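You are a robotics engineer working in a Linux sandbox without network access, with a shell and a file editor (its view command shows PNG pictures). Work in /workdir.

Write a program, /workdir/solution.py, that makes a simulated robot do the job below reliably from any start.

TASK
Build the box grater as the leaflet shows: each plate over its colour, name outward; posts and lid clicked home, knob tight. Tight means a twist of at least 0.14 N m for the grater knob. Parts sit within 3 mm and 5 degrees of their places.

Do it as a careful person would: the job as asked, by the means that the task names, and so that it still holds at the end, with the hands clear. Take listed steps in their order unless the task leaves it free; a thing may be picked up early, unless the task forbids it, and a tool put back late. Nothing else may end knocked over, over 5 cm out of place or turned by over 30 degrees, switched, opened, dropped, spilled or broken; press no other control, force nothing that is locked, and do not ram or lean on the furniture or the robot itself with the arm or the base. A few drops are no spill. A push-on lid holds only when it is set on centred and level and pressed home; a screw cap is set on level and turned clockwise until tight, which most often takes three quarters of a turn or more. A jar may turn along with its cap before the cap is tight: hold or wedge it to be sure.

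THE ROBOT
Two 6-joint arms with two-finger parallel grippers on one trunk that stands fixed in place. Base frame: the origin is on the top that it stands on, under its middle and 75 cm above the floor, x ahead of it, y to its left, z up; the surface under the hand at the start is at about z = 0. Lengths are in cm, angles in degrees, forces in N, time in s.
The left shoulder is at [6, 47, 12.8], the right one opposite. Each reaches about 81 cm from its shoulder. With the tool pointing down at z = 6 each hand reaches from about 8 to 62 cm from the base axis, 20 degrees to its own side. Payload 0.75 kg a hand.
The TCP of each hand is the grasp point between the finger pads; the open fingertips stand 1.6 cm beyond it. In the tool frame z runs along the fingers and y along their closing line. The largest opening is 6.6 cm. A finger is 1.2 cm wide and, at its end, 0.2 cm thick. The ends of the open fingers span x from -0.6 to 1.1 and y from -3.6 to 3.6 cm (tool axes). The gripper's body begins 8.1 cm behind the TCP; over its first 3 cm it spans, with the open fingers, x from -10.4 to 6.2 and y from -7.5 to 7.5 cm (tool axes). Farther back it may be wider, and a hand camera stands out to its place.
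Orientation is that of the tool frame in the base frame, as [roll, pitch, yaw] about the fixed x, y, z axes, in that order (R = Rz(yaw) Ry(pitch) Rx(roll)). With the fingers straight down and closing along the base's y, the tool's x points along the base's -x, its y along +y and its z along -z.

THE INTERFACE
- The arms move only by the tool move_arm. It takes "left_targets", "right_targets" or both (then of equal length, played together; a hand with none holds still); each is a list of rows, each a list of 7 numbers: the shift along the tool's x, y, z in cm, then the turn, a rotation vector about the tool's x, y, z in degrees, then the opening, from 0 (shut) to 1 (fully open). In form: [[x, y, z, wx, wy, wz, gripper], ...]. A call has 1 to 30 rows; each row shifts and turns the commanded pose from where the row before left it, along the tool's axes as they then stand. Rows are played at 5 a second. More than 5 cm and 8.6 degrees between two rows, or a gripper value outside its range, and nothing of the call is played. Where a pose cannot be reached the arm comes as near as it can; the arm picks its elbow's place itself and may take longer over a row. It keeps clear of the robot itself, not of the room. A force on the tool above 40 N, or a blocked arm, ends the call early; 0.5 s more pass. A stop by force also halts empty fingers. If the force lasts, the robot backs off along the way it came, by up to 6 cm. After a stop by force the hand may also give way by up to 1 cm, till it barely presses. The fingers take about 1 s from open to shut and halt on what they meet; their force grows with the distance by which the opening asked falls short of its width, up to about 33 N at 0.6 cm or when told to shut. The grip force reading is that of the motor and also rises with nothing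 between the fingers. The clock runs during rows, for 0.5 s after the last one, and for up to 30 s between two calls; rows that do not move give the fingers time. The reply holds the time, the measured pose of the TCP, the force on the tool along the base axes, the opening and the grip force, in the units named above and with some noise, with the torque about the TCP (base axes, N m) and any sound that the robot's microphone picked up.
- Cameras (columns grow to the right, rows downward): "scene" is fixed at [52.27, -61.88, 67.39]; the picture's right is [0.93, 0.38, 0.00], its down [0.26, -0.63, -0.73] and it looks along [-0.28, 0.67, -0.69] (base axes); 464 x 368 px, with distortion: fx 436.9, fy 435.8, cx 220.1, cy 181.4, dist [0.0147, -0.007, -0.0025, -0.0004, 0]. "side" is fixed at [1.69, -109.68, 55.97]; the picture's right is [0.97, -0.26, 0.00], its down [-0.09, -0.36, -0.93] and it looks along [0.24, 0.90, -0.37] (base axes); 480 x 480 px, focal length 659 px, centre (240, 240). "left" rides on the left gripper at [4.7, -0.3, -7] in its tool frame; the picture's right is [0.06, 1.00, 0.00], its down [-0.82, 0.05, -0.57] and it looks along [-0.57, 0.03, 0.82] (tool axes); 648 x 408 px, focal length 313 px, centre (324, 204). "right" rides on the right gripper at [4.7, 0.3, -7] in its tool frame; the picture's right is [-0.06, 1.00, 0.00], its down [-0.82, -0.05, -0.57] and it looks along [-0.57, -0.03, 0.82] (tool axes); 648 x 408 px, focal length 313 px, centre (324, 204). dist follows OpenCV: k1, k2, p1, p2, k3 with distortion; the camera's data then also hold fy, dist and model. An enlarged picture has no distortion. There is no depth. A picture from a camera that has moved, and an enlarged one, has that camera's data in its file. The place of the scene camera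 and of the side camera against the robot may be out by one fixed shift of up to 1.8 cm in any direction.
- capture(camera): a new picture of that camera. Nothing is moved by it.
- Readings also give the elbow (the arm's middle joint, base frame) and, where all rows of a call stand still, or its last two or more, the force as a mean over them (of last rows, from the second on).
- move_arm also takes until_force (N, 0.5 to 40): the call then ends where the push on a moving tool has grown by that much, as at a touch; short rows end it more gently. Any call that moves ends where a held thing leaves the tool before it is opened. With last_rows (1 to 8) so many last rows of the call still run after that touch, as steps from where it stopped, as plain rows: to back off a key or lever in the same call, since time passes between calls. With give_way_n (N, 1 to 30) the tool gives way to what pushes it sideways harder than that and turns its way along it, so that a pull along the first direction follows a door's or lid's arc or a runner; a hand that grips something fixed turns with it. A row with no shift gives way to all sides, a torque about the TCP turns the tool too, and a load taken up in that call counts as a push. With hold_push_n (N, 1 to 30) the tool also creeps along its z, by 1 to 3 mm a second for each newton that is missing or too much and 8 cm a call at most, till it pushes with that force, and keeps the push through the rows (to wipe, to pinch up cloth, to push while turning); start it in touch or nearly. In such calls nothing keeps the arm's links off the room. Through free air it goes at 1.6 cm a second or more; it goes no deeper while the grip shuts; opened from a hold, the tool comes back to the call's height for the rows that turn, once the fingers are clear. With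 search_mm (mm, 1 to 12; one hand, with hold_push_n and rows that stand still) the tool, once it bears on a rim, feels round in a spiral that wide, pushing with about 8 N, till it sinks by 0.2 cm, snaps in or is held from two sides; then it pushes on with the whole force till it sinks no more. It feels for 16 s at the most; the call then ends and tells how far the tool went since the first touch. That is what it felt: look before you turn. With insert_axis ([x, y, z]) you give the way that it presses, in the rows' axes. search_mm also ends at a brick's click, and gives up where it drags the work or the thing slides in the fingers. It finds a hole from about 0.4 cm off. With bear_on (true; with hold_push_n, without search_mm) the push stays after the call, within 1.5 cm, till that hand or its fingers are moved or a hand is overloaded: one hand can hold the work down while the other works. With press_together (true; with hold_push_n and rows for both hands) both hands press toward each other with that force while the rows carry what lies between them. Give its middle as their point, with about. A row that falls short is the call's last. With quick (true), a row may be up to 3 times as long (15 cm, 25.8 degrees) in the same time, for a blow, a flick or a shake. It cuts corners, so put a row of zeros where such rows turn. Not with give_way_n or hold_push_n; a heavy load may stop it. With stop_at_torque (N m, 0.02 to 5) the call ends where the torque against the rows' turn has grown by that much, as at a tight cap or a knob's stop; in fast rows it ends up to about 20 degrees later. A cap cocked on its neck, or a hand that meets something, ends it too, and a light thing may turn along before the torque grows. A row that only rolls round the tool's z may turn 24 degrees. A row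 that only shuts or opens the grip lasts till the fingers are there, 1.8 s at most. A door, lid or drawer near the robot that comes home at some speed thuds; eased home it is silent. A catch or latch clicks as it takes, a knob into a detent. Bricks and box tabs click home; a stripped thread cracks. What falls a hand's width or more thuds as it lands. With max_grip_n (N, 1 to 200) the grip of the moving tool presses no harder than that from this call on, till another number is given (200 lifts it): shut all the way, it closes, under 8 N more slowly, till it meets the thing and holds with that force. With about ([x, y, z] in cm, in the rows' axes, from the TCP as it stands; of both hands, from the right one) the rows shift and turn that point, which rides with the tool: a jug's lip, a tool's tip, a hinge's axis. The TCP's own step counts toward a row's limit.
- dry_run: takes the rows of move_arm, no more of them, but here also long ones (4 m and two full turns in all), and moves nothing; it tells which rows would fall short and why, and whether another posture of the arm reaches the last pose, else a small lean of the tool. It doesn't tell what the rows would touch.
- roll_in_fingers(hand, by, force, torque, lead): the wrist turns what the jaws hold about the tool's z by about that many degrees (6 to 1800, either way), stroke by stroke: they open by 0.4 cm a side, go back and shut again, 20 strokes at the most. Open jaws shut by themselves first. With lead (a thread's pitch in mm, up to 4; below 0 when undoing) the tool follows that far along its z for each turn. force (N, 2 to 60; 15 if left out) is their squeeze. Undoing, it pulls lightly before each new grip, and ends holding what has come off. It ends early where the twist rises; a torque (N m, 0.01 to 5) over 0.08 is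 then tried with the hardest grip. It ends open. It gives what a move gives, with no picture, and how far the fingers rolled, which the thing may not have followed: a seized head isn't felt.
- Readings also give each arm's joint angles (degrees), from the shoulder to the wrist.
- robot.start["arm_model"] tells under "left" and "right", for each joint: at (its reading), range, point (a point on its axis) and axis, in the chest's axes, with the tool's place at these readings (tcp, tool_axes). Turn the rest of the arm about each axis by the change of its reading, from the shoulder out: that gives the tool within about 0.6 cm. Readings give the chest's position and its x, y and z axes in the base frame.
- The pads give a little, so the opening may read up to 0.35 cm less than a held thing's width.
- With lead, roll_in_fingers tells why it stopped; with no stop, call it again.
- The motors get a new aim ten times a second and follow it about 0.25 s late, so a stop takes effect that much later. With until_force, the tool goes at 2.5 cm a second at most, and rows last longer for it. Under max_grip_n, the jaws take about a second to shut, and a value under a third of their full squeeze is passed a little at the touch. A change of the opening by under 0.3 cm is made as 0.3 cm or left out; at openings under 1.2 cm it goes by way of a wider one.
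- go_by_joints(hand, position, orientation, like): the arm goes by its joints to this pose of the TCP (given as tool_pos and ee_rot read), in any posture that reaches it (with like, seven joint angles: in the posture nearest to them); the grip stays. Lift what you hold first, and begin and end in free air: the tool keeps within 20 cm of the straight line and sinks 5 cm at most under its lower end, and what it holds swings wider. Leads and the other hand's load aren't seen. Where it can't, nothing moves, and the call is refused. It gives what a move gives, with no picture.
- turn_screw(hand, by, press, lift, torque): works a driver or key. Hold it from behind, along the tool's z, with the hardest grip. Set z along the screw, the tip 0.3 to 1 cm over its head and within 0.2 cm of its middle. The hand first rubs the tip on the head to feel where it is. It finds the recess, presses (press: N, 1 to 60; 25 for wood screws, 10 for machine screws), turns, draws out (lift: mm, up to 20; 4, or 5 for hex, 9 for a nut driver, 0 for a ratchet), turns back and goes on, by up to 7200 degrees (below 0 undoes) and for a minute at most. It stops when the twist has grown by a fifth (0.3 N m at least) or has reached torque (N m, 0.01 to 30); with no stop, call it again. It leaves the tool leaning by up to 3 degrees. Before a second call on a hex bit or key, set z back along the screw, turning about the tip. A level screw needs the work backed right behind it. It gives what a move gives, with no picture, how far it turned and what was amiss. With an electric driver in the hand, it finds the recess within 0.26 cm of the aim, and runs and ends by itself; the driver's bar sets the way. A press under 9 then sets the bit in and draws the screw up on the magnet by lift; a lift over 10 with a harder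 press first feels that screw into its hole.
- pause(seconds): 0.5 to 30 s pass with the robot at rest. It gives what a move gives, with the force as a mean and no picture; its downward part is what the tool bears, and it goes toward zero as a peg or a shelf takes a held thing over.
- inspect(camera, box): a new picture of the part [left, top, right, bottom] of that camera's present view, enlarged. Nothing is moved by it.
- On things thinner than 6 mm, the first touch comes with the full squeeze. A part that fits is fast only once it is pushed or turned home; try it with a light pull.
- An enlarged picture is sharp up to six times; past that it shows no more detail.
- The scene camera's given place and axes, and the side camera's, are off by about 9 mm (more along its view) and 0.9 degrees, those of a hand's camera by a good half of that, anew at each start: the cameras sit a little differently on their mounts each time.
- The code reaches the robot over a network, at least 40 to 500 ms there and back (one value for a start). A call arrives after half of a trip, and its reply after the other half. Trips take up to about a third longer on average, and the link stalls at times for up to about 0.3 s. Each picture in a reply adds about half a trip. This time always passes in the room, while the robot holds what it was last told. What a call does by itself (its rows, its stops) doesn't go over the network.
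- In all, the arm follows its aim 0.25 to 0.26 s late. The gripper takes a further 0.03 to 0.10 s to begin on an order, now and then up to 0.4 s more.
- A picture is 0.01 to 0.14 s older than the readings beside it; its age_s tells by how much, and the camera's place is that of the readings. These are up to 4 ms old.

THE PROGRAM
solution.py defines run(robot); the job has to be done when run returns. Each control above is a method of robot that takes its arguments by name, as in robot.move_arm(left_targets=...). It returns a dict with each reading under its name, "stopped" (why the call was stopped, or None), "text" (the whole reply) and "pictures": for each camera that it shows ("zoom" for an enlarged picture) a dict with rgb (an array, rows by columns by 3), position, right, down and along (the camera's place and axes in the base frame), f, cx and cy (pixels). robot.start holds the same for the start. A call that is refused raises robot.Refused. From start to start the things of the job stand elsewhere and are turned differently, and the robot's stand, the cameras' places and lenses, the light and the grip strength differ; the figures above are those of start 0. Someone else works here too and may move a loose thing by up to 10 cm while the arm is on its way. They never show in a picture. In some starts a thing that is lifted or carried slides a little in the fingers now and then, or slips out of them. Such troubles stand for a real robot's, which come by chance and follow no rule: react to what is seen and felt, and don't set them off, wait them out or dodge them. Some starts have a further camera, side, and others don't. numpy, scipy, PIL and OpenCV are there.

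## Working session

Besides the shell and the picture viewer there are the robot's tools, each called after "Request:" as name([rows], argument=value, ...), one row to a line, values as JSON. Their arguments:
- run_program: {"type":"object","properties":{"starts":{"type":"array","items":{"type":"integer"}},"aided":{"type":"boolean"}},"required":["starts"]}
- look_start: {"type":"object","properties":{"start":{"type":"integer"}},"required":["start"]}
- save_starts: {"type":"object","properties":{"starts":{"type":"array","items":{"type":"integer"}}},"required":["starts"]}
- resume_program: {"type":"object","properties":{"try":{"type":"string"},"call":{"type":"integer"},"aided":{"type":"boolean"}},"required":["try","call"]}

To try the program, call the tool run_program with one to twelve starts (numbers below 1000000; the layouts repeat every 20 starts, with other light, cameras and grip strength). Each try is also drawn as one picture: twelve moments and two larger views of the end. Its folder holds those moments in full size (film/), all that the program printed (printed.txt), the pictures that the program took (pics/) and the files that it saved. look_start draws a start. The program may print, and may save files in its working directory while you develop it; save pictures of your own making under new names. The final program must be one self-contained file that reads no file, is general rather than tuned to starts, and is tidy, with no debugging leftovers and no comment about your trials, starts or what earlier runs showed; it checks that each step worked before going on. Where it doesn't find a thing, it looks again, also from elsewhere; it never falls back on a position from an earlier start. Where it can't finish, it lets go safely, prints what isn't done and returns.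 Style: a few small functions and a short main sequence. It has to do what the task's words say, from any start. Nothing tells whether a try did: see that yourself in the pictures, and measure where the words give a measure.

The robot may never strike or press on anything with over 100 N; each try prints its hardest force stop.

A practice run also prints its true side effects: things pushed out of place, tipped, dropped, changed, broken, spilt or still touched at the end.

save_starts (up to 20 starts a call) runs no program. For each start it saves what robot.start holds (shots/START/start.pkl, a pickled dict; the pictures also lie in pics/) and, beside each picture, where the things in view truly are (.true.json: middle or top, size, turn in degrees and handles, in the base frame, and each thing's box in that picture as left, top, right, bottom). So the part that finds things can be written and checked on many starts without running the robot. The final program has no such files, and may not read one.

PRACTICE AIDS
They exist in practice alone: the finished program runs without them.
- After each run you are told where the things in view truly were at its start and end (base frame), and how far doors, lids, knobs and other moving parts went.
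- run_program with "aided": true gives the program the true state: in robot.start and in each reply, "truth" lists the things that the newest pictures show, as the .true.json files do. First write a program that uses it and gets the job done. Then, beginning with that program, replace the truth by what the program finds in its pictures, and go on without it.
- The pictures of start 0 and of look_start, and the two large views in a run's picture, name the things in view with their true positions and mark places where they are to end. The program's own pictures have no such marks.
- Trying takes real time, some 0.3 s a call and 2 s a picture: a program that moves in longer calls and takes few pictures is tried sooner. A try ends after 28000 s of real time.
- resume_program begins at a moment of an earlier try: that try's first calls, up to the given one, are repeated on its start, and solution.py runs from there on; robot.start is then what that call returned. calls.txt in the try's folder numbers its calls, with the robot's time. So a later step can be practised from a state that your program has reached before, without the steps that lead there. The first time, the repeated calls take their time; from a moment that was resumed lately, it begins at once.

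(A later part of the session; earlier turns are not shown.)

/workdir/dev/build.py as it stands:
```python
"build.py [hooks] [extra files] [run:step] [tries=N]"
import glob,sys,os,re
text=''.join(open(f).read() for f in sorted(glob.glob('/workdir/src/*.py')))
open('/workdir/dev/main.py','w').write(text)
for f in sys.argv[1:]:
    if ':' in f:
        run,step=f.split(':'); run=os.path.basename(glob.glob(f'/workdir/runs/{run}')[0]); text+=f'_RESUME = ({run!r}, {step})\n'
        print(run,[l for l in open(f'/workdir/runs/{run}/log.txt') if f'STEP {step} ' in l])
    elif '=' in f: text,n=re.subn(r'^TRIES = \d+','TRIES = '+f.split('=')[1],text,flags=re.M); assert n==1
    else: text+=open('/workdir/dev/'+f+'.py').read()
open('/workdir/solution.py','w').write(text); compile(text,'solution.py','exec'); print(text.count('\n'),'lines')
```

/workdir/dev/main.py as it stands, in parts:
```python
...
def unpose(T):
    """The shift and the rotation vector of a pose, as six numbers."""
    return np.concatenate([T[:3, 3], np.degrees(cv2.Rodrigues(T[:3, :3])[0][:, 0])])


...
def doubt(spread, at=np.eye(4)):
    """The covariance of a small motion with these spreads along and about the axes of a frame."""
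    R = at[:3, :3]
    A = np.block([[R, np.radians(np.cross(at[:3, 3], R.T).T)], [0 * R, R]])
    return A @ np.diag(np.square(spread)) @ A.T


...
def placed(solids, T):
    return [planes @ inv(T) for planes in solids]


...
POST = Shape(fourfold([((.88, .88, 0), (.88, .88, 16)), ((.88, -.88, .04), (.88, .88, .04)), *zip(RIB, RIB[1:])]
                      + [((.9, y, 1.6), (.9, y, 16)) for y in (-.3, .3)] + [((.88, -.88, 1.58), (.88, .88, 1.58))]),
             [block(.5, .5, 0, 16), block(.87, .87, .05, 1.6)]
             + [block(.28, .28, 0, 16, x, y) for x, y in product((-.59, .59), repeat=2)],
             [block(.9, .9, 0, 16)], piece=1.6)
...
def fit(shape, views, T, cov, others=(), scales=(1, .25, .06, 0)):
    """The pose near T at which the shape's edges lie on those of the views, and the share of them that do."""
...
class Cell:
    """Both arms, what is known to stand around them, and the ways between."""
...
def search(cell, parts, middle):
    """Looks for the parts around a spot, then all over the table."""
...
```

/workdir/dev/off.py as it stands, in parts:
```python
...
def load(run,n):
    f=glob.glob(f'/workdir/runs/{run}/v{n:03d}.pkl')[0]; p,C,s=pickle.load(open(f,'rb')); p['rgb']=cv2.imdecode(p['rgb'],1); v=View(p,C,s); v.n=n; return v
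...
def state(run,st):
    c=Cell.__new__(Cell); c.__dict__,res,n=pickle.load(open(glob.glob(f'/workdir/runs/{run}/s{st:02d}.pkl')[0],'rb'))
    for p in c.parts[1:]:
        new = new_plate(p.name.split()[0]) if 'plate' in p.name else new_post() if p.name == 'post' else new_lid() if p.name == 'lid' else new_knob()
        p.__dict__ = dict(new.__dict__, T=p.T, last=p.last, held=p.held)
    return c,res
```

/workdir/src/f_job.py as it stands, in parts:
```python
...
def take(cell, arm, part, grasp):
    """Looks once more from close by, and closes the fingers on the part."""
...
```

```bash
cd /workdir; cat > dev/resync.py <<'E'
_cell0 = Cell.__init__
def _cell1(self, robot):
    _cell0(self, robot)
    for a in self.arms: a.take(robot.start); a.aim = None; a.jaw = 1.0
Cell.__init__ = _cell1
E
python3 dev/build.py hooks resync 067_start306:3; cd runs; for r in 312 315 316 318 319 324; do echo == $r; grep -v -E "fit (align|measure)" 067_start$r/log.txt | grep -B7 -A1 "TROUBLE install post" | cut -c1-140; done
```

```text
067_start306 ['[51 129s] STEP 3 place_base \n']
1632 lines
== 312
[118 309s]   fit confirm post [36] [-0.17 -0.04  0.1   1.09  0.19 -1.98] 1.0 46 at [43.   11.68  0.9 ]
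[121 315s]   gap 1.72 grip 26.3
[124 323s]   held [ 0.05 -0.13  0.1  -0.33 -1.02  0.47]
[127 330s]   fit watch grater [38] [-0.02  0.05  0.01  0.07 -0.07  0.15] 0.98 91 at [32.52 -6.76  0.01]
[129 336s]   fit watch grater [39] [-0.04  0.03 -0.   -0.07  0.09  0.09] 0.95 116 at [32.49 -6.78 -0.  ]
[129 336s]   held [ 0.31  0.04 -0.24 -0.21 -0.17  0.29]
[133 349s]   guide -3.0 [ 0.07 -0.34  0.59]
[133 349s] TROUBLE install post Trouble('the post does not go in')
[135 352s]   held [-0.29 -0.    0.24  0.37  2.13 -0.57]
== 315
[126 302s]  take post left z [-0.   -0.82 -0.57] x [ 0.    0.57 -0.82]
[129 309s]   fit confirm post [39] [-0.3   0.19  0.2   0.9   0.4  -3.22] 1.0 61 at [42.63  6.87  1.  ]
[133 316s]   gap 1.7 grip 33.0
[136 321s]   held [ 1.31  0.05 -1.86 -0.58  0.17  0.84]
[139 329s]   fit watch grater [41] [-0.02 -0.01 -0.11  0.16  0.08 -0.21] 0.98 153 at [30.61 -7.24 -0.11]
[141 336s]   fit watch grater [42] [ 0.06 -0.   -0.    0.02  0.09  0.15] 0.98 125 at [30.69 -7.24 -0.  ]
[141 336s]   held [ 2.91 -0.2   1.32  0.12  6.08 -0.36]
[142 341s] TROUBLE install post Trouble('the post is not over its place')
[144 343s]   held [-0.08  0.16  0.1   0.02  0.02 -0.03]
[147 350s]   fit watch grater [44] [-0.01  0.03 -0.1   0.13 -0.03 -0.05] 0.99 159 at [30.6  -7.21 -0.1 ]
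[149 356s]   fit watch grater [45] [ 0.09 -0.01 -0.02  0.03  0.11  0.37] 0.99 118 at [30.71 -7.25 -0.02]
[149 356s]   held [-0.13 -0.1  -0.17 -0.01 -0.74  0.04]
[153 370s]   guide -3.0 [ 0.12 -0.38  1.06]
[153 370s] TROUBLE install post Trouble('the post does not go in')
[155 372s]   held [-0.06  0.1   0.08  0.03 -0.02 -0.05]
== 316
[132 298s]   fit confirm post [39] [-0.15  0.11  0.09  1.56 -0.09 -3.63] 1.0 55 at [36.75  1.22  0.89]
[135 303s]   gap 1.71 grip 32.7
[138 308s]   held [ 0.   -0.09  0.19 -0.21 -0.59  0.29]
[141 315s]   fit watch grater [41] [-0.02 -0.14 -0.13  0.13 -0.13 -0.05] 0.99 150 at [ 25.9  -12.12  -0.13]
[143 321s]   fit watch grater [42] [ 0.17 -0.04  0.04  0.02 -0.07 -0.38] 0.98 147 at [ 26.09 -12.02   0.04]
[143 321s]   held [ 0.12  0.14 -0.18 -0.11 -1.04  0.16]
[146 332s]   guide -3.0 [ 0.19 -0.2   0.56]
[146 332s] TROUBLE install post Trouble('the post does not go in')
[148 334s]   held [-0.09 -0.12  0.16  0.34  0.97 -0.48]
== 318
[55 131s]   fit confirm post [24] [-0.07  0.09 -0.    0.3  -0.02 -0.97] 1.0 36 at [42.75 17.19  0.8 ]
[58 136s]   gap 1.69 grip 32.6
[62 147s]   held [ 0.05  0.03 -0.25  0.13 -0.75 -0.15]
[65 154s]   fit watch base [26] [-0.02 -0.01 -0.02  0.08  0.    0.12] 0.96 55 at [ 30.68 -12.06  -0.02]
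[67 159s]   fit watch base [27] [ 0.03  0.05 -0.    0.03  0.03  0.02] 0.97 60 at [ 30.73 -12.    -0.  ]
[67 159s]   held [ 2.23 -0.01  1.7  -0.02  0.95  0.03]
[71 173s]   guide -3.0 [-0.1  -0.48  1.19]
[71 173s] TROUBLE install post Trouble('the post does not go in')
[73 175s]   held [ 0.01  0.02 -0.02 -0.06 -0.49  0.06]
== 319
[151 332s]   fit confirm post [41] [-0.14  0.22  0.1   1.27  0.16 -4.11] 0.98 54 at [43.57 12.09  0.9 ]
[154 337s]   gap 1.68 grip 32.9
[157 342s]   held [ 0.17 -0.04  0.03 -0.05  0.19  0.08]
[160 348s]   fit watch grater [43] [ 0.   -0.02 -0.07 -0.01 -0.05 -0.14] 1.0 141 at [29.58 -4.76 -0.07]
[162 353s]   fit watch grater [44] [-0.01 -0.06  0.02  0.02 -0.08  0.04] 0.99 77 at [29.56 -4.8   0.02]
[162 353s]   held [ 0.03  0.04 -0.04 -0.09 -1.07  0.13]
[166 366s]   guide -3.0 [ 0.03 -0.44  0.96]
[166 366s] TROUBLE install post Trouble('the post does not go in')
[168 368s]   held [-0.07  0.01  0.15  0.21  0.8  -0.3 ]
[171 375s]   fit watch grater [46] [-0.07  0.05 -0.04 -0.   -0.07  0.66] 1.0 145 at [29.51 -4.71 -0.04]
[173 379s]   fit watch grater [47] [-0.04 -0.03  0.03  0.   -0.12  0.88] 0.99 77 at [29.54 -4.79  0.03]
[173 379s]   held [-0.04 -0.04 -0.16  0.2   5.87 -0.26]
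[174 383s] TROUBLE install post Trouble('the post is not over its place')
[176 385s]   held [ 0.02  0.04  0.05  0.08  0.23 -0.13]
== 324
[156 355s]   fit confirm post [41] [-0.13 -0.14  0.27  0.96  0.15 -3.6 ] 1.0 70 at [42.27  6.8   1.07]
[159 360s]   gap 1.71 grip 33.2
[162 364s]   held [ 0.18 -0.05  0.01 -0.08  0.02  0.11]
[165 371s]   fit watch grater [43] [-0.01 -0.06 -0.06  0.06  0.   -0.17] 1.0 140 at [30.92 -7.   -0.06]
[167 376s]   fit watch grater [44] [ 0.1  -0.18  0.01 -0.14 -0.01 -0.2 ] 0.97 115 at [31.04 -7.12  0.01]
[167 376s]   held [ 0.4  -0.   -0.32 -0.14 -1.27  0.21]
[170 387s]   guide -3.0 [ 0.17 -0.32  1.08]
[170 387s] TROUBLE install post Trouble('the post does not go in')
[172 388s]   held [-0.38  0.01  0.29  0.42  0.93 -0.6 ]
```

Request:
resume_program(try="066_start306", call=58)

```text
start 306: the program ran to its end; ended at 976 s after 374 calls; force stops 0; side effects: none; picture: runs/068_start306/film.png
truly, at the start (base frame, cm): grater base middle [33.4, -6.2, 1.5], turned -89.0 degrees; coarse grating plate middle [37.2, -24.6, 7.3], turned -90.0 degrees; medium grating plate middle [25.2, -24.6, 7.3], turned -90.0 degrees; fine grating plate middle [43.2, -24.6, 7.3], turned -90.0 degrees; zest grating plate middle [31.2, -24.6, 7.3], turned -90.0 degrees; grooved post middle [43.5, 22.5, 8.8], turned -90.0 degrees; grooved post middle [43.6, 17.5, 8.8], turned -90.0 degrees; grooved post middle [43.6, 12.5, 8.8], turned -90.0 degrees; grooved post middle [43.6, 7.5, 8.8], turned -90.0 degrees; grater lid middle [30.1, 10.9, 3.0], turned -90.0 degrees; grater knob middle [37.6, 26.2, 2.7], turned -7.0 degrees; grater frame board middle [35.1, 14.9, 1.4], turned -90.0 degrees; grater plate board middle [34.5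, -28.6, 1.4], turned -90.0 degrees; grater leaflet middle [63.1, -3.8, 13.3], turned -90.0 degrees
truly, at the end (base frame, cm): grater base middle [31.5, -7.6, 1.5], turned -92.0 degrees; coarse grating plate middle [26.9, -7.5, 9.5], turned -92.0 degrees; medium grating plate middle [31.4, -12.2, 9.5], turned -2.0 degrees; fine grating plate middle [36.0, -7.7, 9.5], turned 88.0 degrees; zest grating plate middle [31.6, -3.1, 9.5], turned 178.0 degrees; grooved post middle [26.9, -12.0, 9.4], turned -92.0 degrees; grooved post middle [35.9, -12.3, 9.4], turned -92.0 degrees; grooved post middle [27.2, -3.0, 9.4], turned -92.0 degrees; grooved post middle [36.2, -3.3, 9.4], turned -91.0 degrees; grater lid middle [31.5, -7.6, 18.8], turned -2.0 degrees; grater knob middle [31.5, -7.6, 21.7], turned -143.0 degrees; grater plate board middle [34.5, -28.6, 1.4], turned -90.0 degrees; grater frame board middle [35.1, 14.9, 1.4], turned -90.0 degrees; checked towel middle [64.1, 40.4, 1.9], its own corners [[60.2, 50.6, 0.1], [54.9, 41.1, 0.1], [71.9, 35.1, 1.0], [72.2, 38.5, 0.1]], 22% lying open
[56 150s] TROUBLE place_base  Trouble('the base is not where it was')
[335 774s] TROUBLE install knob Trouble('the knob does not go in')
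The grater is built.
[425 976s] END real 1204 cpu 29
```

```bash
cd /workdir/dev; cat > t40.py <<'E'
import glob,re,numpy as np,collections
np.set_printoptions(precision=2,suppress=True,linewidth=200)
S=collections.defaultdict(list)
for f in sorted(glob.glob('/workdir/runs/06[3-8]_start*/log.txt')):
    step=0;first=True;z=None;roll=None
    for l in open(f):
        m=re.search(r'STEP (\d+)',l)
        if m: step=int(m[1]); first=True; roll=None
        if not 4<=step<=7: continue
        m=re.search(r'take post (\w+) z \[(.*?)\]',l)
        if m: z=np.array(m[2].split(),float); side=m[1]
        m=re.search(r'fit confirm post \[\d+\] \[(.*?)\]',l)
        if m and roll is None: roll=float(m[1].split()[5])
        m=re.search(r'guide -3.0 \[(.*?)\]',l)
        if m:
            r=np.array(m[1].split(),float); S[step,first].append((*r,z[2],roll or 0,int(f.split('/')[3][:3]))); first=False
for k in sorted(S):
    a=np.array(S[k]); ok=a[:,2]<.5
    print(k,len(a),'fail',(~ok).sum(),'ok mean',a[ok,:3].mean(0),'sd',a[ok,:3].std(0),'fail mean',a[~ok,:3].mean(0) if (~ok).any() else '', 'batches',a[~ok,5])
a=np.concatenate([S[k] for k in S if k[1]]); ok=a[:,2]<.5
for z in sorted(set(a[:,3].round(1))): m=a[:,3].round(1)==z; print(z,m.sum(),(~ok&m).sum())
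print('pick roll ok',np.abs(a[ok,4]).mean(),'fail',a[~ok,4])
E
python3 t40.py
```

```text
(4, False) 1 fail 0 ok mean [-0.01  0.1  -0.13] sd [0. 0. 0.] fail mean  batches []
(4, True) 49 fail 1 ok mean [ 0.01  0.05 -0.19] sd [0.06 0.11 0.07] fail mean [-0.1  -0.48  1.19] batches [67.]
(5, False) 6 fail 5 ok mean [-0.03  0.17 -0.2 ] sd [0. 0. 0.] fail mean [ 0.01 -0.53  1.18] batches [64. 64. 64. 64. 64.]
(5, True) 49 fail 2 ok mean [-0.02  0.1  -0.15] sd [0.08 0.12 0.1 ] fail mean [ 0.12 -0.23  1.07] batches [64. 64.]
(6, False) 5 fail 1 ok mean [ 0.02 -0.03 -0.11] sd [0.03 0.16 0.13] fail mean [ 0.17 -0.28  0.61] batches [65.]
(6, True) 48 fail 4 ok mean [ 0.03 -0.04 -0.1 ] sd [0.07 0.12 0.2 ] fail mean [ 0.07 -0.49  0.97] batches [64. 65. 65. 67.]
(7, False) 4 fail 0 ok mean [ 0.1  -0.07  0.11] sd [0.05 0.14 0.21] fail mean  batches []
(7, True) 48 fail 5 ok mean [ 0.05 -0.01 -0.06] sd [0.12 0.13 0.17] fail mean [ 0.12 -0.34  0.83] batches [67. 67. 67. 67. 67.]
-0.9 8 0
-0.8 77 4
-0.6 105 8
-0.5 2 0
-0.3 2 0
pick roll ok 1.530659340659341 fail [-0.97 -1.36 -3.33 -0.38 -1.27 -4.02 -1.98 -3.74 -3.22 -3.63 -4.11 -3.6 ]
```

```bash
cd /workdir/dev; cat > t41.py <<'E'
from off import *
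import re
from multiprocessing import Pool
def job(f):
    run=f.split('/')[3]; step=0; out=[]; cur=None
    for l in open(f):
        m=re.search(r'STEP (\d+)',l)
        if m: step=int(m[1]); cur=dict(step=step,run=run)
        if not 4<=step<=7 or cur is None: continue
        m=re.search(r'fit confirm post \[\d+\] \[(.*?)\]',l)
        if m: cur['after' if 'z' in cur else 'pick']=float(m[1].split()[5])
        m=re.search(r'fit measure post \[(\d+)\]',l)
        if m and 'view' not in cur: cur['view']=int(m[1])
        m=re.search(r'guide -3.0 \[(.*?)\]',l)
        if m and 'z' not in cur: cur['z']=float(m[1].split()[2]); out.append(cur)
    for c in out:
        cell,_=state(run,c['step']); g=cell.grater; v=load(run,c['view'])
        vs,AT,held,*_=pickle.load(open(f'/workdir/runs/{run}/h{c["view"]:03d}.pkl','rb'))
        F=fit(g.shape,[v],g.T,doubt([.6,.6,.6,2,2,3]),placed(POST.bulk,AT@held))
        c['base']=unpose(inv(g.T)@F.T); c['share']=F.share; c['count']=F.count
    return out
with Pool(2) as p: R=sum(p.map(job,sorted(glob.glob('/workdir/runs/06[4-7]_start*/log.txt'))),[])
pickle.dump(R,open('t41.pkl','wb'))
for c in R:
    if c['z']>.5: print(c['run'],c['step'],c['pick'],c.get('after'),c['base'],round(c['share'],2),c['count'])
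G=[c for c in R if c['share']>.8 and c['count']>25 and 'after' in c]
print(len(R),len(G))
for s in (4,5,6,7):
    a=np.array([[c['pick'],c['after'],*c['base'][3:]] for c in G if c['step']==s]); print(s,len(a),a.mean(0),a.std(0))
a=np.array([[c['pick'],c['after'],c['base'][5],c['z']>.5] for c in G]); print(np.corrcoef(a.T))
E
time python3 t41.py
```

```text
064_start141 5 -1.36 0.59 [-0.11  0.16  0.    0.05  0.16  0.29] 1.0 11
064_start149 6 -0.38 1.94 [-0.03  0.06 -0.03 -0.09 -0.01  0.6 ] 1.0 56
064_start179 5 -3.33 None [-0.31  0.18 -0.    0.46 -0.03 -1.07] 1.0 15
065_start213 6 -1.27 -0.92 [ 0.06  0.05  0.11 -0.04 -0.17  0.13] 1.0 64
065_start222 6 -4.02 -2.83 [ 0.09 -0.09  0.06  0.17  0.03  0.68] 1.0 57
067_start312 6 -1.98 -3.36 [-0.19 -0.09  0.18 -0.26  0.09  0.32] 0.98 56
067_start315 7 -3.22 0.16 [-0.03 -0.06  0.02 -0.14  0.29  0.36] 1.0 60
067_start316 7 -3.63 -0.73 [ 0.04 -0.25  0.06 -0.36 -0.02  0.23] 1.0 83
067_start318 4 -0.97 -1.76 [0. 0. 0. 0. 0. 0.] 0 0
067_start319 7 -4.11 -3.15 [ 0.04  0.1   0.05 -0.5   0.23  0.06] 1.0 61
067_start324 7 -3.6 0.98 [-0.07 -0.38  0.16 -0.41  0.18 -0.3 ] 0.97 61
142 70
4 0 nan nan
5 0 nan nan
6 35 [-1.88 -0.37 -0.15 -0.02  0.45] [1.23 1.79 0.29 0.2  0.37]
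7 35 [-2.37 -1.32 -0.41  0.12  0.04] [1.41 1.87 0.35 0.22 0.34]
[[ 1.    0.14  0.14 -0.17]
 [ 0.14  1.    0.01 -0.03]
 [ 0.14  0.01  1.    0.01]
 [-0.17 -0.03  0.01  1.  ]]/workdir/dev/t41.py:29: RuntimeWarning: Mean of empty slice.
  a=np.array([[c['pick'],c['after'],*c['base'][3:]] for c in G if c['step']==s]); print(s,len(a),a.mean(0),a.std(0))
numpy/_core/_methods.py:144: RuntimeWarning: invalid value encountered in scalar divide
  ret = ret.dtype.type(ret / rcount)
numpy/_core/_methods.py:222: RuntimeWarning: Degrees of freedom <= 0 for slice
  ret = _var(a, axis=axis, dtype=dtype, out=out, ddof=ddof,
numpy/_core/_methods.py:180: RuntimeWarning: invalid value encountered in divide
  arrmean = um.true_divide(arrmean, div, out=arrmean,
numpy/_core/_methods.py:214: RuntimeWarning: invalid value encountered in scalar divide
  ret = ret.dtype.type(ret / rcount)

real	0m9.828s
user	0m17.828s
sys	0m0.574s
```

```bash
cd /workdir; python3 dev/build.py; cp solution.py dev/solution_clean_069.py; md5sum solution.py; awk 'length>120' solution.py | wc -l
```

```text
1505 lines
d18efcd712a47da34686cfa8759dfd50  solution.py
0
```

Request:
run_program(starts=[333,337,339,340,342,345,346,348,349,351,354,355])

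```text
start 333: the program ran to its end; ended at 897 s after 435 calls; force stops 0; side effects: none; picture: runs/069_start333/film.png
truly, at the start (base frame, cm): grater base middle [26.2, -0.8, 1.5], turned -91.0 degrees; coarse grating plate middle [33.6, -20.8, 7.3], turned -91.0 degrees; medium grating plate middle [21.6, -20.6, 7.3], turned -91.0 degrees; fine grating plate middle [39.6, -20.9, 7.3], turned -91.0 degrees; zest grating plate middle [27.6, -20.7, 7.3], turned -91.0 degrees; grooved post middle [38.0, 27.1, 8.8], turned -90.0 degrees; grooved post middle [38.0, 22.1, 8.8], turned -90.0 degrees; grooved post middle [38.0, 17.1, 8.8], turned -90.0 degrees; grooved post middle [38.0, 12.1, 8.8], turned -90.0 degrees; grater lid middle [24.5, 15.6, 3.0], turned -90.0 degrees; grater knob middle [30.6, 38.8, 1.9], turned 17.0 degrees; grater plate board middle [30.8, -24.7, 1.4], turned -91.0 degrees; grater frame board middle [29.5, 19.6, 1.4], turned -90.0 degrees; grater leaflet middle [55.8, 3.0, 13.3], turned -90.0 degrees; checked towel middle [59.1, 45.4, 1.9], its own corners [[55.2, 55.6, 0.1], [49.8, 46.1, 0.1], [66.9, 40.1, 1.0], [67.2, 43.5, 0.1]], 22% lying open
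truly, at the end (base frame, cm): grater base middle [27.3, -3.6, 1.5], turned -72.0 degrees; coarse grating plate middle [23.1, -5.0, 9.5], turned -72.0 degrees; medium grating plate middle [28.8, -7.9, 9.5], turned 18.0 degrees; fine grating plate middle [31.7, -2.2, 9.5], turned 108.0 degrees; zest grating plate middle [25.9, 0.6, 9.5], turned -162.0 degrees; grooved post middle [24.4, -9.3, 9.4], turned -72.0 degrees; grooved post middle [33.0, -6.6, 9.4], turned -72.0 degrees; grooved post middle [21.7, -0.7, 9.4], turned -72.0 degrees; grooved post middle [30.3, 2.0, 9.4], turned -162.0 degrees; grater lid middle [27.3, -3.6, 18.8], turned 17.0 degrees; grater knob middle [27.3, -3.6, 21.7], turned 95.0 degrees; grater plate board middle [30.8, -24.7, 1.4], turned -91.0 degrees; grater frame board middle [29.5, 19.6, 1.4], turned -90.0 degrees; checked towel middle [59.1, 45.4, 1.9], its own corners [[55.2, 55.6, 0.1], [49.8, 46.1, 0.1], [66.9, 40.1, 1.0], [67.2, 43.5, 0.1]], 22% lying open; grater leaflet middle [55.8, 3.0, 13.3], turned -90.0 degrees
The grater is built.

start 337: the program ran to its end; ended at 935 s after 446 calls; force stops 0; side effects: none; picture: runs/069_start337/film.png
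truly, at the start (base frame, cm): grater base middle [26.0, -2.0, 1.5], turned -90.0 degrees; coarse grating plate middle [34.3, -21.0, 7.3], turned -92.0 degrees; medium grating plate middle [22.3, -20.6, 7.3], turned -92.0 degrees; fine grating plate middle [40.3, -21.3, 7.3], turned -92.0 degrees; zest grating plate middle [28.3, -20.8, 7.3], turned -92.0 degrees; grooved post middle [38.0, 27.1, 8.8], turned -90.0 degrees; grooved post middle [38.0, 22.1, 8.8], turned -90.0 degrees; grooved post middle [38.0, 17.1, 8.8], turned -90.0 degrees; grooved post middle [38.0, 12.1, 8.8], turned -90.0 degrees; grater lid middle [25.7, 19.0, 3.0], turned -14.0 degrees; grater knob middle [19.3, 36.0, 1.9], turned 111.0 degrees; grater frame board middle [29.5, 19.6, 1.4], turned -90.0 degrees; grater plate board middle [31.4, -24.9, 1.4], turned -92.0 degrees; grater leaflet middle [56.9, -1.8, 13.3], turned -90.0 degrees
truly, at the end (base frame, cm): grater base middle [27.9, -4.5, 1.5], turned -85.0 degrees; coarse grating plate middle [23.5, -5.0, 9.5], turned -84.0 degrees; medium grating plate middle [28.3, -9.0, 9.5], turned 5.0 degrees; fine grating plate middle [32.4, -4.0, 9.5], turned 96.0 degrees; zest grating plate middle [27.6, 0.0, 9.5], turned -175.0 degrees; grooved post middle [23.9, -9.4, 9.4], turned -84.0 degrees; grooved post middle [32.8, -8.5, 9.4], turned -84.0 degrees; grooved post middle [23.0, -0.4, 9.4], turned -84.0 degrees; grooved post middle [32.0, 0.4, 9.4], turned -84.0 degrees; grater lid middle [27.9, -4.5, 18.8], turned 96.0 degrees; grater knob middle [27.9, -4.5, 21.7], turned -65.0 degrees; grater plate board middle [31.4, -24.9, 1.4], turned -92.0 degrees; grater frame board middle [29.5, 19.6, 1.4], turned -90.0 degrees; checked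 towel middle [59.1, 45.4, 1.9], its own corners [[55.2, 55.6, 0.1], [49.9, 46.1, 0.1], [66.9, 40.1, 1.0], [67.2, 43.5, 0.1]], 22% lying open; grater leaflet middle [56.9, -1.8, 13.3], turned -90.0 degrees
The grater is built.

start 339: the program ran to its end; ended at 880 s after 422 calls; force stops 1, the hardest at 40 N; side effects: none; picture: runs/069_start339/film.png
truly, at the start (base frame, cm): grater base middle [31.0, -2.0, 1.5], turned -90.0 degrees; coarse grating plate middle [38.7, -20.4, 7.3], turned -92.0 degrees; medium grating plate middle [26.7, -19.9, 7.3], turned -92.0 degrees; fine grating plate middle [44.7, -20.6, 7.3], turned -92.0 degrees; zest grating plate middle [32.7, -20.1, 7.3], turned -92.0 degrees; grooved post middle [43.0, 27.1, 8.8], turned -90.0 degrees; grooved post middle [43.0, 22.1, 8.8], turned -90.0 degrees; grooved post middle [43.0, 17.1, 8.8], turned -90.0 degrees; grooved post middle [43.0, 12.1, 8.8], turned -90.0 degrees; grater lid middle [29.6, 20.7, 3.0], turned 113.0 degrees; grater knob middle [41.9, 39.2, 1.9], turned 23.0 degrees; grater frame board middle [34.5, 19.6, 1.4], turned -90.0 degrees; grater plate board middle [35.8, -24.3, 1.4], turned -92.0 degrees; grater leaflet middle [61.7, 5.0, 13.3], turned -92.0 degrees; checked towel middle [64.1, 45.4, 1.9], its own corners [[60.2, 55.6, 0.1], [54.8, 46.1, 0.1], [71.9, 40.1, 1.0], [72.2, 43.5, 0.1]], 22% lying open
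truly, at the end (base frame, cm): grater base middle [28.3, -4.6, 1.5], turned -95.0 degrees; coarse grating plate middle [23.8, -4.2, 9.5], turned -95.0 degrees; medium grating plate middle [27.9, -9.0, 9.5], turned -5.0 degrees; fine grating plate middle [32.7, -5.0, 9.5], turned 85.0 degrees; zest grating plate middle [28.8, -0.1, 9.5], turned 175.0 degrees; grooved post middle [23.4, -8.7, 9.4], turned -95.0 degrees; grooved post middle [32.4, -9.5, 9.4], turned -95.0 degrees; grooved post middle [24.2, 0.3, 9.4], turned -94.0 degrees; grooved post middle [33.2, -0.5, 9.4], turned -95.0 degrees; grater lid middle [28.3, -4.6, 18.8], turned 175.0 degrees; grater knob middle [28.3, -4.6, 21.7], turned -122.0 degrees; grater plate board middle [35.8, -24.3, 1.4], turned -92.0 degrees; grater frame board middle [34.5, 19.6, 1.4], turned -90.0 degrees
The grater is built.

start 340: the program ran to its end; ended at 874 s after 406 calls; force stops 0; side effects: none; picture: runs/069_start340/film.png
truly, at the start (base frame, cm): grater base middle [31.0, -12.0, 1.5], turned -90.0 degrees; coarse grating plate middle [37.2, -29.6, 7.3], turned -90.0 degrees; medium grating plate middle [25.2, -29.6, 7.3], turned -90.0 degrees; fine grating plate middle [43.2, -29.6, 7.3], turned -90.0 degrees; zest grating plate middle [31.2, -29.6, 7.3], turned -90.0 degrees; grooved post middle [43.6, 16.3, 8.8], turned -89.0 degrees; grooved post middle [43.7, 11.3, 8.8], turned -89.0 degrees; grooved post middle [43.8, 6.3, 8.8], turned -89.0 degrees; grooved post middle [43.9, 1.3, 8.8], turned -89.0 degrees; grater lid middle [31.6, 9.8, 3.0], turned -3.0 degrees; grater knob middle [35.6, 26.7, 1.9], turned 64.0 degrees; grater frame board middle [35.2, 8.6, 1.4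], turned -89.0 degrees; grater plate board middle [34.5, -33.6, 1.4], turned -90.0 degrees; grater leaflet middle [61.0, -13.1, 13.3], turned -91.0 degrees
truly, at the end (base frame, cm): grater base middle [30.9, -11.8, 1.5], turned -93.0 degrees; coarse grating plate middle [26.4, -11.5, 9.5], turned -93.0 degrees; medium grating plate middle [30.7, -16.2, 9.5], turned -3.0 degrees; fine grating plate middle [35.4, -12.0, 9.5], turned 87.0 degrees; zest grating plate middle [31.2, -7.2, 9.5], turned 177.0 degrees; grooved post middle [26.2, -16.0, 9.4], turned -93.0 degrees; grooved post middle [35.1, -16.5, 9.4], turned -93.0 degrees; grooved post middle [26.7, -7.0, 9.4], turned -93.0 degrees; grooved post middle [35.7, -7.5, 9.4], turned -93.0 degrees; grater lid middle [30.9, -11.8, 18.8], turned -3.0 degrees; grater knob middle [30.9, -11.8, 21.7], turned 121.0 degrees; grater plate board middle [34.5, -33.6, 1.4], turned -90.0 degrees; grater frame board middle [35.2, 8.6, 1.4], turned -89.0 degrees; grater leaflet middle [61.0, -13.1, 13.3], turned -91.0 degrees; checked towel middle [64.1, 35.4, 1.9], its own corners [[60.2, 45.6, 0.1], [54.8, 36.1, 0.1], [71.9, 30.1, 1.0], [72.2, 33.5, 0.1]], 22% lying open
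The grater is built.

start 342: the program ran to its end; ended at 868 s after 409 calls; force stops 0; side effects: none; picture: runs/069_start342/film.png
truly, at the start (base frame, cm): grater base middle [26.0, -7.0, 1.5], turned -90.0 degrees; coarse grating plate middle [32.5, -26.5, 7.3], turned -87.0 degrees; medium grating plate middle [20.6, -27.2, 7.3], turned -87.0 degrees; fine grating plate middle [38.5, -26.2, 7.3], turned -87.0 degrees; zest grating plate middle [26.6, -26.8, 7.3], turned -87.0 degrees; grooved post middle [38.0, 22.1, 8.8], turned -90.0 degrees; grooved post middle [38.0, 17.1, 8.8], turned -90.0 degrees; grooved post middle [38.0, 12.1, 8.8], turned -90.0 degrees; grooved post middle [38.0, 7.1, 8.8], turned -90.0 degrees; grater lid middle [24.5, 10.6, 3.0], turned -90.0 degrees; grater knob middle [11.6, 32.8, 1.9], turned -150.0 degrees; grater plate board middle [30.0, -30.7, 1.4], turned -87.0 degrees; grater frame board middle [29.5, 14.6, 1.4], turned -90.0 degrees; grater leaflet middle [56.5, -4.1, 13.3], turned -89.0 degrees
truly, at the end (base frame, cm): grater base middle [26.1, -7.1, 1.5], turned -92.0 degrees; coarse grating plate middle [21.7, -6.9, 9.5], turned -92.0 degrees; medium grating plate middle [25.9, -11.6, 9.5], turned -3.0 degrees; fine grating plate middle [30.7, -7.3, 9.5], turned 88.0 degrees; zest grating plate middle [26.4, -2.6, 9.5], turned 178.0 degrees; grooved post middle [21.5, -11.4, 9.4], turned -92.0 degrees; grooved post middle [30.5, -11.8, 9.4], turned -92.0 degrees; grooved post middle [21.8, -2.4, 9.4], turned -93.0 degrees; grooved post middle [30.8, -2.8, 9.4], turned -92.0 degrees; grater lid middle [26.1, -7.1, 18.8], turned -3.0 degrees; grater knob middle [26.1, -7.1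, 21.7], turned 28.0 degrees; grater plate board middle [30.0, -30.7, 1.4], turned -87.0 degrees; grater frame board middle [29.5, 14.6, 1.4], turned -90.0 degrees; checked towel middle [59.1, 40.4, 1.9], its own corners [[55.2, 50.6, 0.1], [49.9, 41.1, 0.1], [66.9, 35.1, 1.0], [67.2, 38.5, 0.1]], 22% lying open; grater leaflet middle [56.5, -4.1, 13.3], turned -89.0 degrees
The grater is built.

start 345: the program ran to its end; ended at 1184 s after 488 calls; force stops 0; side effects: none; picture: runs/069_start345/film.png
truly, at the start (base frame, cm): grater base middle [31.0, -7.0, 1.5], turned -90.0 degrees; coarse grating plate middle [37.2, -24.6, 7.3], turned -90.0 degrees; medium grating plate middle [25.2, -24.6, 7.3], turned -90.0 degrees; fine grating plate middle [43.2, -24.6, 7.3], turned -90.0 degrees; zest grating plate middle [31.2, -24.6, 7.3], turned -90.0 degrees; grooved post middle [41.8, 21.6, 8.8], turned -88.0 degrees; grooved post middle [41.9, 16.6, 8.8], turned -88.0 degrees; grooved post middle [42.1, 11.6, 8.8], turned -88.0 degrees; grooved post middle [42.2, 6.6, 8.8], turned -88.0 degrees; grater lid middle [28.3, 19.4, 3.0], turned 126.0 degrees; grater knob middle [43.6, 34.0, 1.9], turned 34.0 degrees; grater frame board middle [33.5, 13.9, 1.4], turned -88.0 degrees; grater plate board middle [34.5, -28.6, 1.4], turned -90.0 degrees; grater leaflet middle [61.5, -1.4, 13.3], turned -90.0 degrees
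truly, at the end (base frame, cm): grater base middle [31.0, -7.0, 1.5], turned -91.0 degrees; coarse grating plate middle [26.5, -6.9, 9.5], turned -91.0 degrees; medium grating plate middle [31.0, -11.4, 9.5], turned -1.0 degrees; fine grating plate middle [35.4, -7.1, 9.5], turned 90.0 degrees; zest grating plate middle [31.1, -2.5, 9.5], turned 180.0 degrees; grooved post middle [26.4, -11.4, 9.4], turned -90.0 degrees; grooved post middle [35.4, -11.5, 9.4], turned -91.0 degrees; grooved post middle [26.5, -2.4, 9.4], turned -90.0 degrees; grooved post middle [35.5, -2.5, 9.4], turned -91.0 degrees; grater lid middle [31.0, -7.0, 18.8], turned 180.0 degrees; grater knob middle [31.0, -7.0, 21.7], turned -64.0 degrees; grater plate board middle [34.5, -28.6, 1.4], turned -90.0 degrees; grater frame board middle [33.5, 13.8, 1.4], turned -88.0 degrees; checked towel middle [64.1, 40.4, 1.9], its own corners [[60.2, 50.6, 0.1], [54.8, 41.1, 0.1], [71.9, 35.1, 1.0], [72.2, 38.5, 0.1]], 22% lying open
The grater is built.

start 346: the program ran to its end; ended at 1079 s after 500 calls; force stops 3, the hardest at 56 N; side effects: none; picture: runs/069_start346/film.png
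truly, at the start (base frame, cm): grater base middle [33.4, -6.2, 1.5], turned -89.0 degrees; coarse grating plate middle [37.2, -24.6, 7.3], turned -90.0 degrees; medium grating plate middle [25.2, -24.6, 7.3], turned -90.0 degrees; fine grating plate middle [43.2, -24.6, 7.3], turned -90.0 degrees; zest grating plate middle [31.2, -24.6, 7.3], turned -90.0 degrees; grooved post middle [43.5, 22.5, 8.8], turned -90.0 degrees; grooved post middle [43.6, 17.5, 8.8], turned -90.0 degrees; grooved post middle [43.6, 12.5, 8.8], turned -90.0 degrees; grooved post middle [43.6, 7.5, 8.8], turned -90.0 degrees; grater lid middle [30.1, 10.9, 3.0], turned -90.0 degrees; grater knob middle [37.6, 26.3, 2.7], turned -7.0 degrees; grater frame board middle [35.1, 14.9, 1.4], turned -90.0 degrees; grater plate board middle [34.5, -28.6, 1.4], turned -90.0 degrees; grater leaflet middle [63.1, -3.8, 13.3], turned -90.0 degrees
truly, at the end (base frame, cm): grater base middle [31.3, -7.3, 1.5], turned -94.0 degrees; coarse grating plate middle [26.7, -7.0, 9.5], turned -94.0 degrees; medium grating plate middle [31.1, -11.8, 9.5], turned -3.0 degrees; fine grating plate middle [35.8, -7.6, 9.5], turned 86.0 degrees; zest grating plate middle [31.6, -2.8, 9.5], turned 177.0 degrees; grooved post middle [26.5, -11.5, 9.4], turned -93.0 degrees; grooved post middle [35.5, -12.0, 9.4], turned -94.0 degrees; grooved post middle [27.1, -2.5, 9.4], turned -93.0 degrees; grooved post middle [36.1, -3.1, 9.4], turned -94.0 degrees; grater lid middle [31.3, -7.3, 18.8], turned -3.0 degrees; grater knob middle [31.3, -7.3, 21.7], turned 91.0 degrees; grater plate board middle [34.8, -28.1, 1.4], turned -91.0 degrees; grater frame board middle [35.1, 14.9, 1.4], turned -90.0 degrees; checked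 towel middle [64.1, 40.4, 1.9], its own corners [[60.2, 50.6, 0.1], [54.8, 41.1, 0.1], [71.9, 35.1, 1.0], [72.2, 38.5, 0.1]], 22% lying open
The grater is built.

start 348: the program ran to its end; ended at 956 s after 420 calls; force stops 0; side effects: none; picture: runs/069_start348/film.png
truly, at the start (base frame, cm): grater base middle [31.0, -12.0, 1.5], turned -90.0 degrees; coarse grating plate middle [39.1, -31.0, 7.3], turned -90.0 degrees; medium grating plate middle [27.1, -30.9, 7.3], turned -90.0 degrees; fine grating plate middle [45.1, -31.0, 7.3], turned -90.0 degrees; zest grating plate middle [33.1, -31.0, 7.3], turned -90.0 degrees; grooved post middle [41.9, 16.2, 8.8], turned -91.0 degrees; grooved post middle [41.8, 11.2, 8.8], turned -91.0 degrees; grooved post middle [41.7, 6.2, 8.8], turned -91.0 degrees; grooved post middle [41.6, 1.2, 8.8], turned -91.0 degrees; grater lid middle [25.8, 22.0, 2.8], turned -119.0 degrees; grater knob middle [44.4, 28.1, 1.9], turned -26.0 degrees; grater frame board middle [33.3, 8.8, 1.4], turned -91.0 degrees; grater plate board middle [36.4, -35.0, 1.4], turned -90.0 degrees; grater leaflet middle [62.0, -12.9, 13.3], turned -89.0 degrees
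truly, at the end (base frame, cm): grater base middle [30.8, -11.7, 1.5], turned -92.0 degrees; coarse grating plate middle [26.2, -11.5, 9.5], turned -92.0 degrees; medium grating plate middle [30.7, -16.2, 9.5], turned -2.0 degrees; fine grating plate middle [35.3, -11.8, 9.5], turned 88.0 degrees; zest grating plate middle [30.9, -7.2, 9.5], turned 179.0 degrees; grooved post middle [26.1, -16.1, 9.4], turned -91.0 degrees; grooved post middle [35.1, -16.3, 9.4], turned -92.0 degrees; grooved post middle [26.4, -7.1, 9.4], turned -91.0 degrees; grooved post middle [35.4, -7.3, 9.4], turned -92.0 degrees; grater lid middle [30.8, -11.7, 18.8], turned -92.0 degrees; grater knob middle [30.8, -11.7, 21.7], turned -108.0 degrees; grater plate board middle [36.4, -35.0, 1.4], turned -90.0 degrees; grater frame board middle [33.2, 8.9, 1.4], turned -91.0 degrees; grater leaflet middle [62.0, -12.9, 13.3], turned -89.0 degrees; checked towel middle [64.1, 35.4, 1.9], its own corners [[60.2, 45.6, 0.1], [54.9, 36.1, 0.1], [71.9, 30.1, 1.0], [72.2, 33.5, 0.1]], 22% lying open
The grater is built.

start 349: the program ran to its end; ended at 827 s after 400 calls; force stops 0; side effects: none; picture: runs/069_start349/film.png
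truly, at the start (base frame, cm): grater base middle [26.0, -12.0, 1.5], turned -90.0 degrees; coarse grating plate middle [32.2, -29.6, 7.3], turned -90.0 degrees; medium grating plate middle [20.2, -29.6, 7.3], turned -90.0 degrees; fine grating plate middle [38.2, -29.6, 7.3], turned -90.0 degrees; zest grating plate middle [26.2, -29.6, 7.3], turned -90.0 degrees; grooved post middle [36.6, 16.4, 8.8], turned -94.0 degrees; grooved post middle [36.3, 11.5, 8.8], turned -94.0 degrees; grooved post middle [36.0, 6.5, 8.8], turned -94.0 degrees; grooved post middle [35.6, 1.5, 8.8], turned -94.0 degrees; grater lid middle [16.4, 17.5, 2.8], turned -108.0 degrees; grater knob middle [27.8, 15.5, 2.7], turned -9.0 degrees; grater frame board middle [27.6, 9.5, 1.4], turned -94.0 degrees; grater plate board middle [29.5, -33.6, 1.4], turned -90.0 degrees; grater leaflet middle [56.6, -22.3, 13.3], turned -93.0 degrees; checked towel middle [59.1, 35.4, 1.9], its own corners [[55.2, 45.6, 0.1], [49.9, 36.1, 0.1], [66.9, 30.1, 1.0], [67.2, 33.5, 0.1]], 22% lying open
truly, at the end (base frame, cm): grater base middle [26.0, -11.9, 1.5], turned -93.0 degrees; coarse grating plate middle [21.5, -11.7, 9.5], turned -94.0 degrees; medium grating plate middle [25.7, -16.5, 9.5], turned -3.0 degrees; fine grating plate middle [30.4, -12.2, 9.5], turned 87.0 degrees; zest grating plate middle [26.3, -7.4, 9.5], turned 177.0 degrees; grooved post middle [21.2, -16.1, 9.4], turned -93.0 degrees; grooved post middle [30.2, -16.7, 9.4], turned -93.0 degrees; grooved post middle [21.8, -7.2, 9.4], turned -93.0 degrees; grooved post middle [30.8, -7.7, 9.4], turned -93.0 degrees; grater lid middle [26.0, -11.9, 18.8], turned -4.0 degrees; grater knob middle [26.0, -11.9, 21.7], turned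 49.0 degrees; grater plate board middle [29.5, -33.6, 1.4], turned -90.0 degrees; grater leaflet middle [56.6, -22.3, 13.3], turned -93.0 degrees; grater frame board middle [27.7, 9.5, 1.4], turned -94.0 degrees; checked towel middle [59.1, 35.4, 1.9], its own corners [[55.2, 45.6, 0.1], [49.9, 36.1, 0.1], [66.9, 30.1, 1.0], [67.2, 33.5, 0.1]], 22% lying open
The grater is built.

start 351: the program ran to its end; ended at 867 s after 424 calls; force stops 1, the hardest at 40 N; side effects: none; picture: runs/069_start351/film.png
truly, at the start (base frame, cm): grater base middle [31.0, -12.0, 1.5], turned -90.0 degrees; coarse grating plate middle [38.7, -30.4, 7.3], turned -93.0 degrees; medium grating plate middle [26.7, -29.8, 7.3], turned -93.0 degrees; fine grating plate middle [44.7, -30.7, 7.3], turned -93.0 degrees; zest grating plate middle [32.7, -30.1, 7.3], turned -93.0 degrees; grooved post middle [44.5, 16.5, 8.8], turned -89.0 degrees; grooved post middle [44.6, 11.5, 8.8], turned -89.0 degrees; grooved post middle [44.7, 6.5, 8.8], turned -89.0 degrees; grooved post middle [44.8, 1.5, 8.8], turned -89.0 degrees; grater lid middle [23.8, 12.8, 3.0], turned 66.0 degrees; grater knob middle [37.5, 15.7, 2.7], turned 137.0 degrees; grater frame board middle [36.1, 8.8, 1.4], turned -89.0 degrees; grater plate board middle [35.8, -34.2, 1.4], turned -93.0 degrees; grater leaflet middle [61.8, -14.1, 13.3], turned -93.0 degrees
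truly, at the end (base frame, cm): grater base middle [30.7, -11.5, 1.5], turned -95.0 degrees; coarse grating plate middle [26.2, -11.0, 9.5], turned -95.0 degrees; medium grating plate middle [30.4, -16.1, 9.5], turned -5.0 degrees; fine grating plate middle [35.2, -11.9, 9.5], turned 85.0 degrees; zest grating plate middle [31.1, -7.0, 9.5], turned 175.0 degrees; grooved post middle [25.8, -15.6, 9.4], turned -95.0 degrees; grooved post middle [34.8, -16.4, 9.4], turned -95.0 degrees; grooved post middle [26.7, -6.6, 9.4], turned -95.0 degrees; grooved post middle [35.6, -7.4, 9.4], turned -95.0 degrees; grater lid middle [30.7, -11.5, 18.8], turned 85.0 degrees; grater knob middle [30.7, -11.5, 21.7], turned -168.0 degrees; grater plate board middle [35.8, -34.2, 1.4], turned -93.0 degrees; grater frame board middle [36.2, 8.8, 1.4], turned -89.0 degrees; grater leaflet middle [61.8, -14.1, 13.3], turned -93.0 degrees; checked towel middle [64.1, 35.4, 1.9], its own corners [[60.2, 45.6, 0.1], [54.8, 36.1, 0.1], [71.9, 30.1, 1.0], [72.2, 33.5, 0.1]], 22% lying open
The grater is built.

start 354: the program ran to its end; ended at 950 s after 468 calls; force stops 0; side effects: none; picture: runs/069_start354/film.png
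truly, at the start (base frame, cm): grater base middle [26.7, -11.5, 1.5], turned -86.0 degrees; coarse grating plate middle [33.5, -30.9, 7.3], turned -90.0 degrees; medium grating plate middle [21.5, -30.9, 7.3], turned -90.0 degrees; fine grating plate middle [39.5, -30.9, 7.3], turned -90.0 degrees; zest grating plate middle [27.5, -30.9, 7.3], turned -90.0 degrees; grooved post middle [38.9, 17.6, 8.8], turned -87.0 degrees; grooved post middle [39.2, 12.6, 8.8], turned -87.0 degrees; grooved post middle [39.4, 7.6, 8.8], turned -87.0 degrees; grooved post middle [39.7, 2.6, 8.8], turned -87.0 degrees; grater lid middle [21.4, 6.7, 3.0], turned -170.0 degrees; grater knob middle [30.1, 29.7, 1.9], turned -163.0 degrees; grater frame board middle [30.8, 9.7, 1.4], turned -87.0 degrees; grater plate board middle [30.8, -34.9, 1.4], turned -90.0 degrees; grater leaflet middle [57.0, -11.5, 13.3], turned -91.0 degrees; checked towel middle [59.1, 35.4, 1.9], its own corners [[55.2, 45.6, 0.1], [49.8, 36.1, 0.1], [66.9, 30.1, 1.0], [67.2, 33.5, 0.1]], 22% lying open
truly, at the end (base frame, cm): grater base middle [27.5, -11.6, 1.5], turned -82.0 degrees; coarse grating plate middle [23.0, -12.2, 9.5], turned -82.0 degrees; medium grating plate middle [28.1, -16.0, 9.5], turned 8.0 degrees; fine grating plate middle [31.9, -10.9, 9.5], turned 98.0 degrees; zest grating plate middle [26.9, -7.2, 9.5], turned -172.0 degrees; grooved post middle [23.6, -16.6, 9.4], turned -82.0 degrees; grooved post middle [32.5, -15.4, 9.4], turned -82.0 degrees; grooved post middle [22.4, -7.7, 9.4], turned -82.0 degrees; grooved post middle [31.3, -6.5, 9.4], turned -82.0 degrees; grater lid middle [27.5, -11.6, 18.8], turned -82.0 degrees; grater knob middle [27.5, -11.6, 21.7],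 turned 94.0 degrees; grater plate board middle [30.8, -34.9, 1.4], turned -90.0 degrees; grater frame board middle [30.8, 9.6, 1.4], turned -87.0 degrees; grater leaflet middle [57.0, -11.5, 13.3], turned -91.0 degrees; checked towel middle [59.1, 35.4, 1.9], its own corners [[55.2, 45.6, 0.1], [49.8, 36.1, 0.1], [66.9, 30.1, 1.0], [67.2, 33.5, 0.1]], 22% lying open
The grater is built.

start 355: the program ran to its end; ended at 911 s after 398 calls; force stops 0; side effects: none; picture: runs/069_start355/film.png
truly, at the start (base frame, cm): grater base middle [31.0, -7.0, 1.5], turned -90.0 degrees; coarse grating plate middle [38.3, -26.5, 7.3], turned -88.0 degrees; medium grating plate middle [26.3, -26.9, 7.3], turned -88.0 degrees; fine grating plate middle [44.3, -26.2, 7.3], turned -88.0 degrees; zest grating plate middle [32.3, -26.7, 7.3], turned -88.0 degrees; grooved post middle [43.0, 22.1, 8.8], turned -90.0 degrees; grooved post middle [43.0, 17.1, 8.8], turned -90.0 degrees; grooved post middle [43.0, 12.1, 8.8], turned -90.0 degrees; grooved post middle [43.0, 7.1, 8.8], turned -90.0 degrees; grater lid middle [29.5, 10.6, 3.0], turned -90.0 degrees; grater knob middle [28.1, 33.3, 1.9], turned 111.0 degrees; grater frame board middle [34.5, 14.6, 1.4], turned -90.0 degrees; grater plate board middle [35.7, -30.6, 1.4], turned -88.0 degrees; grater leaflet middle [62.0, -4.6, 13.3], turned -87.0 degrees
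truly, at the end (base frame, cm): grater base middle [31.0, -7.0, 1.5], turned -93.0 degrees; coarse grating plate middle [26.6, -6.8, 9.5], turned -92.0 degrees; medium grating plate middle [30.9, -11.5, 9.5], turned -2.0 degrees; fine grating plate middle [35.5, -7.3, 9.5], turned 88.0 degrees; zest grating plate middle [31.3, -2.5, 9.5], turned 178.0 degrees; grooved post middle [26.3, -11.3, 9.4], turned -92.0 degrees; grooved post middle [35.3, -11.7, 9.4], turned -92.0 degrees; grooved post middle [26.7, -2.3, 9.4], turned -92.0 degrees; grooved post middle [35.7, -2.7, 9.4], turned -92.0 degrees; grater lid middle [31.0, -7.0, 18.8], turned -93.0 degrees; grater knob middle [31.0, -7.0, 21.7], turned 167.0 degrees; grater plate board middle [35.7, -30.6, 1.4], turned -88.0 degrees; grater frame board middle [34.5, 14.6, 1.4], turned -90.0 degrees; checked towel middle [64.1, 40.4, 1.9], its own corners [[60.2, 50.6, 0.1], [54.9, 41.1, 0.1], [71.9, 35.1, 1.0], [72.2, 38.5, 0.1]], 22% lying open; grater leaflet middle [62.0, -4.6, 13.3], turned -87.0 degrees
The grater is built.
```

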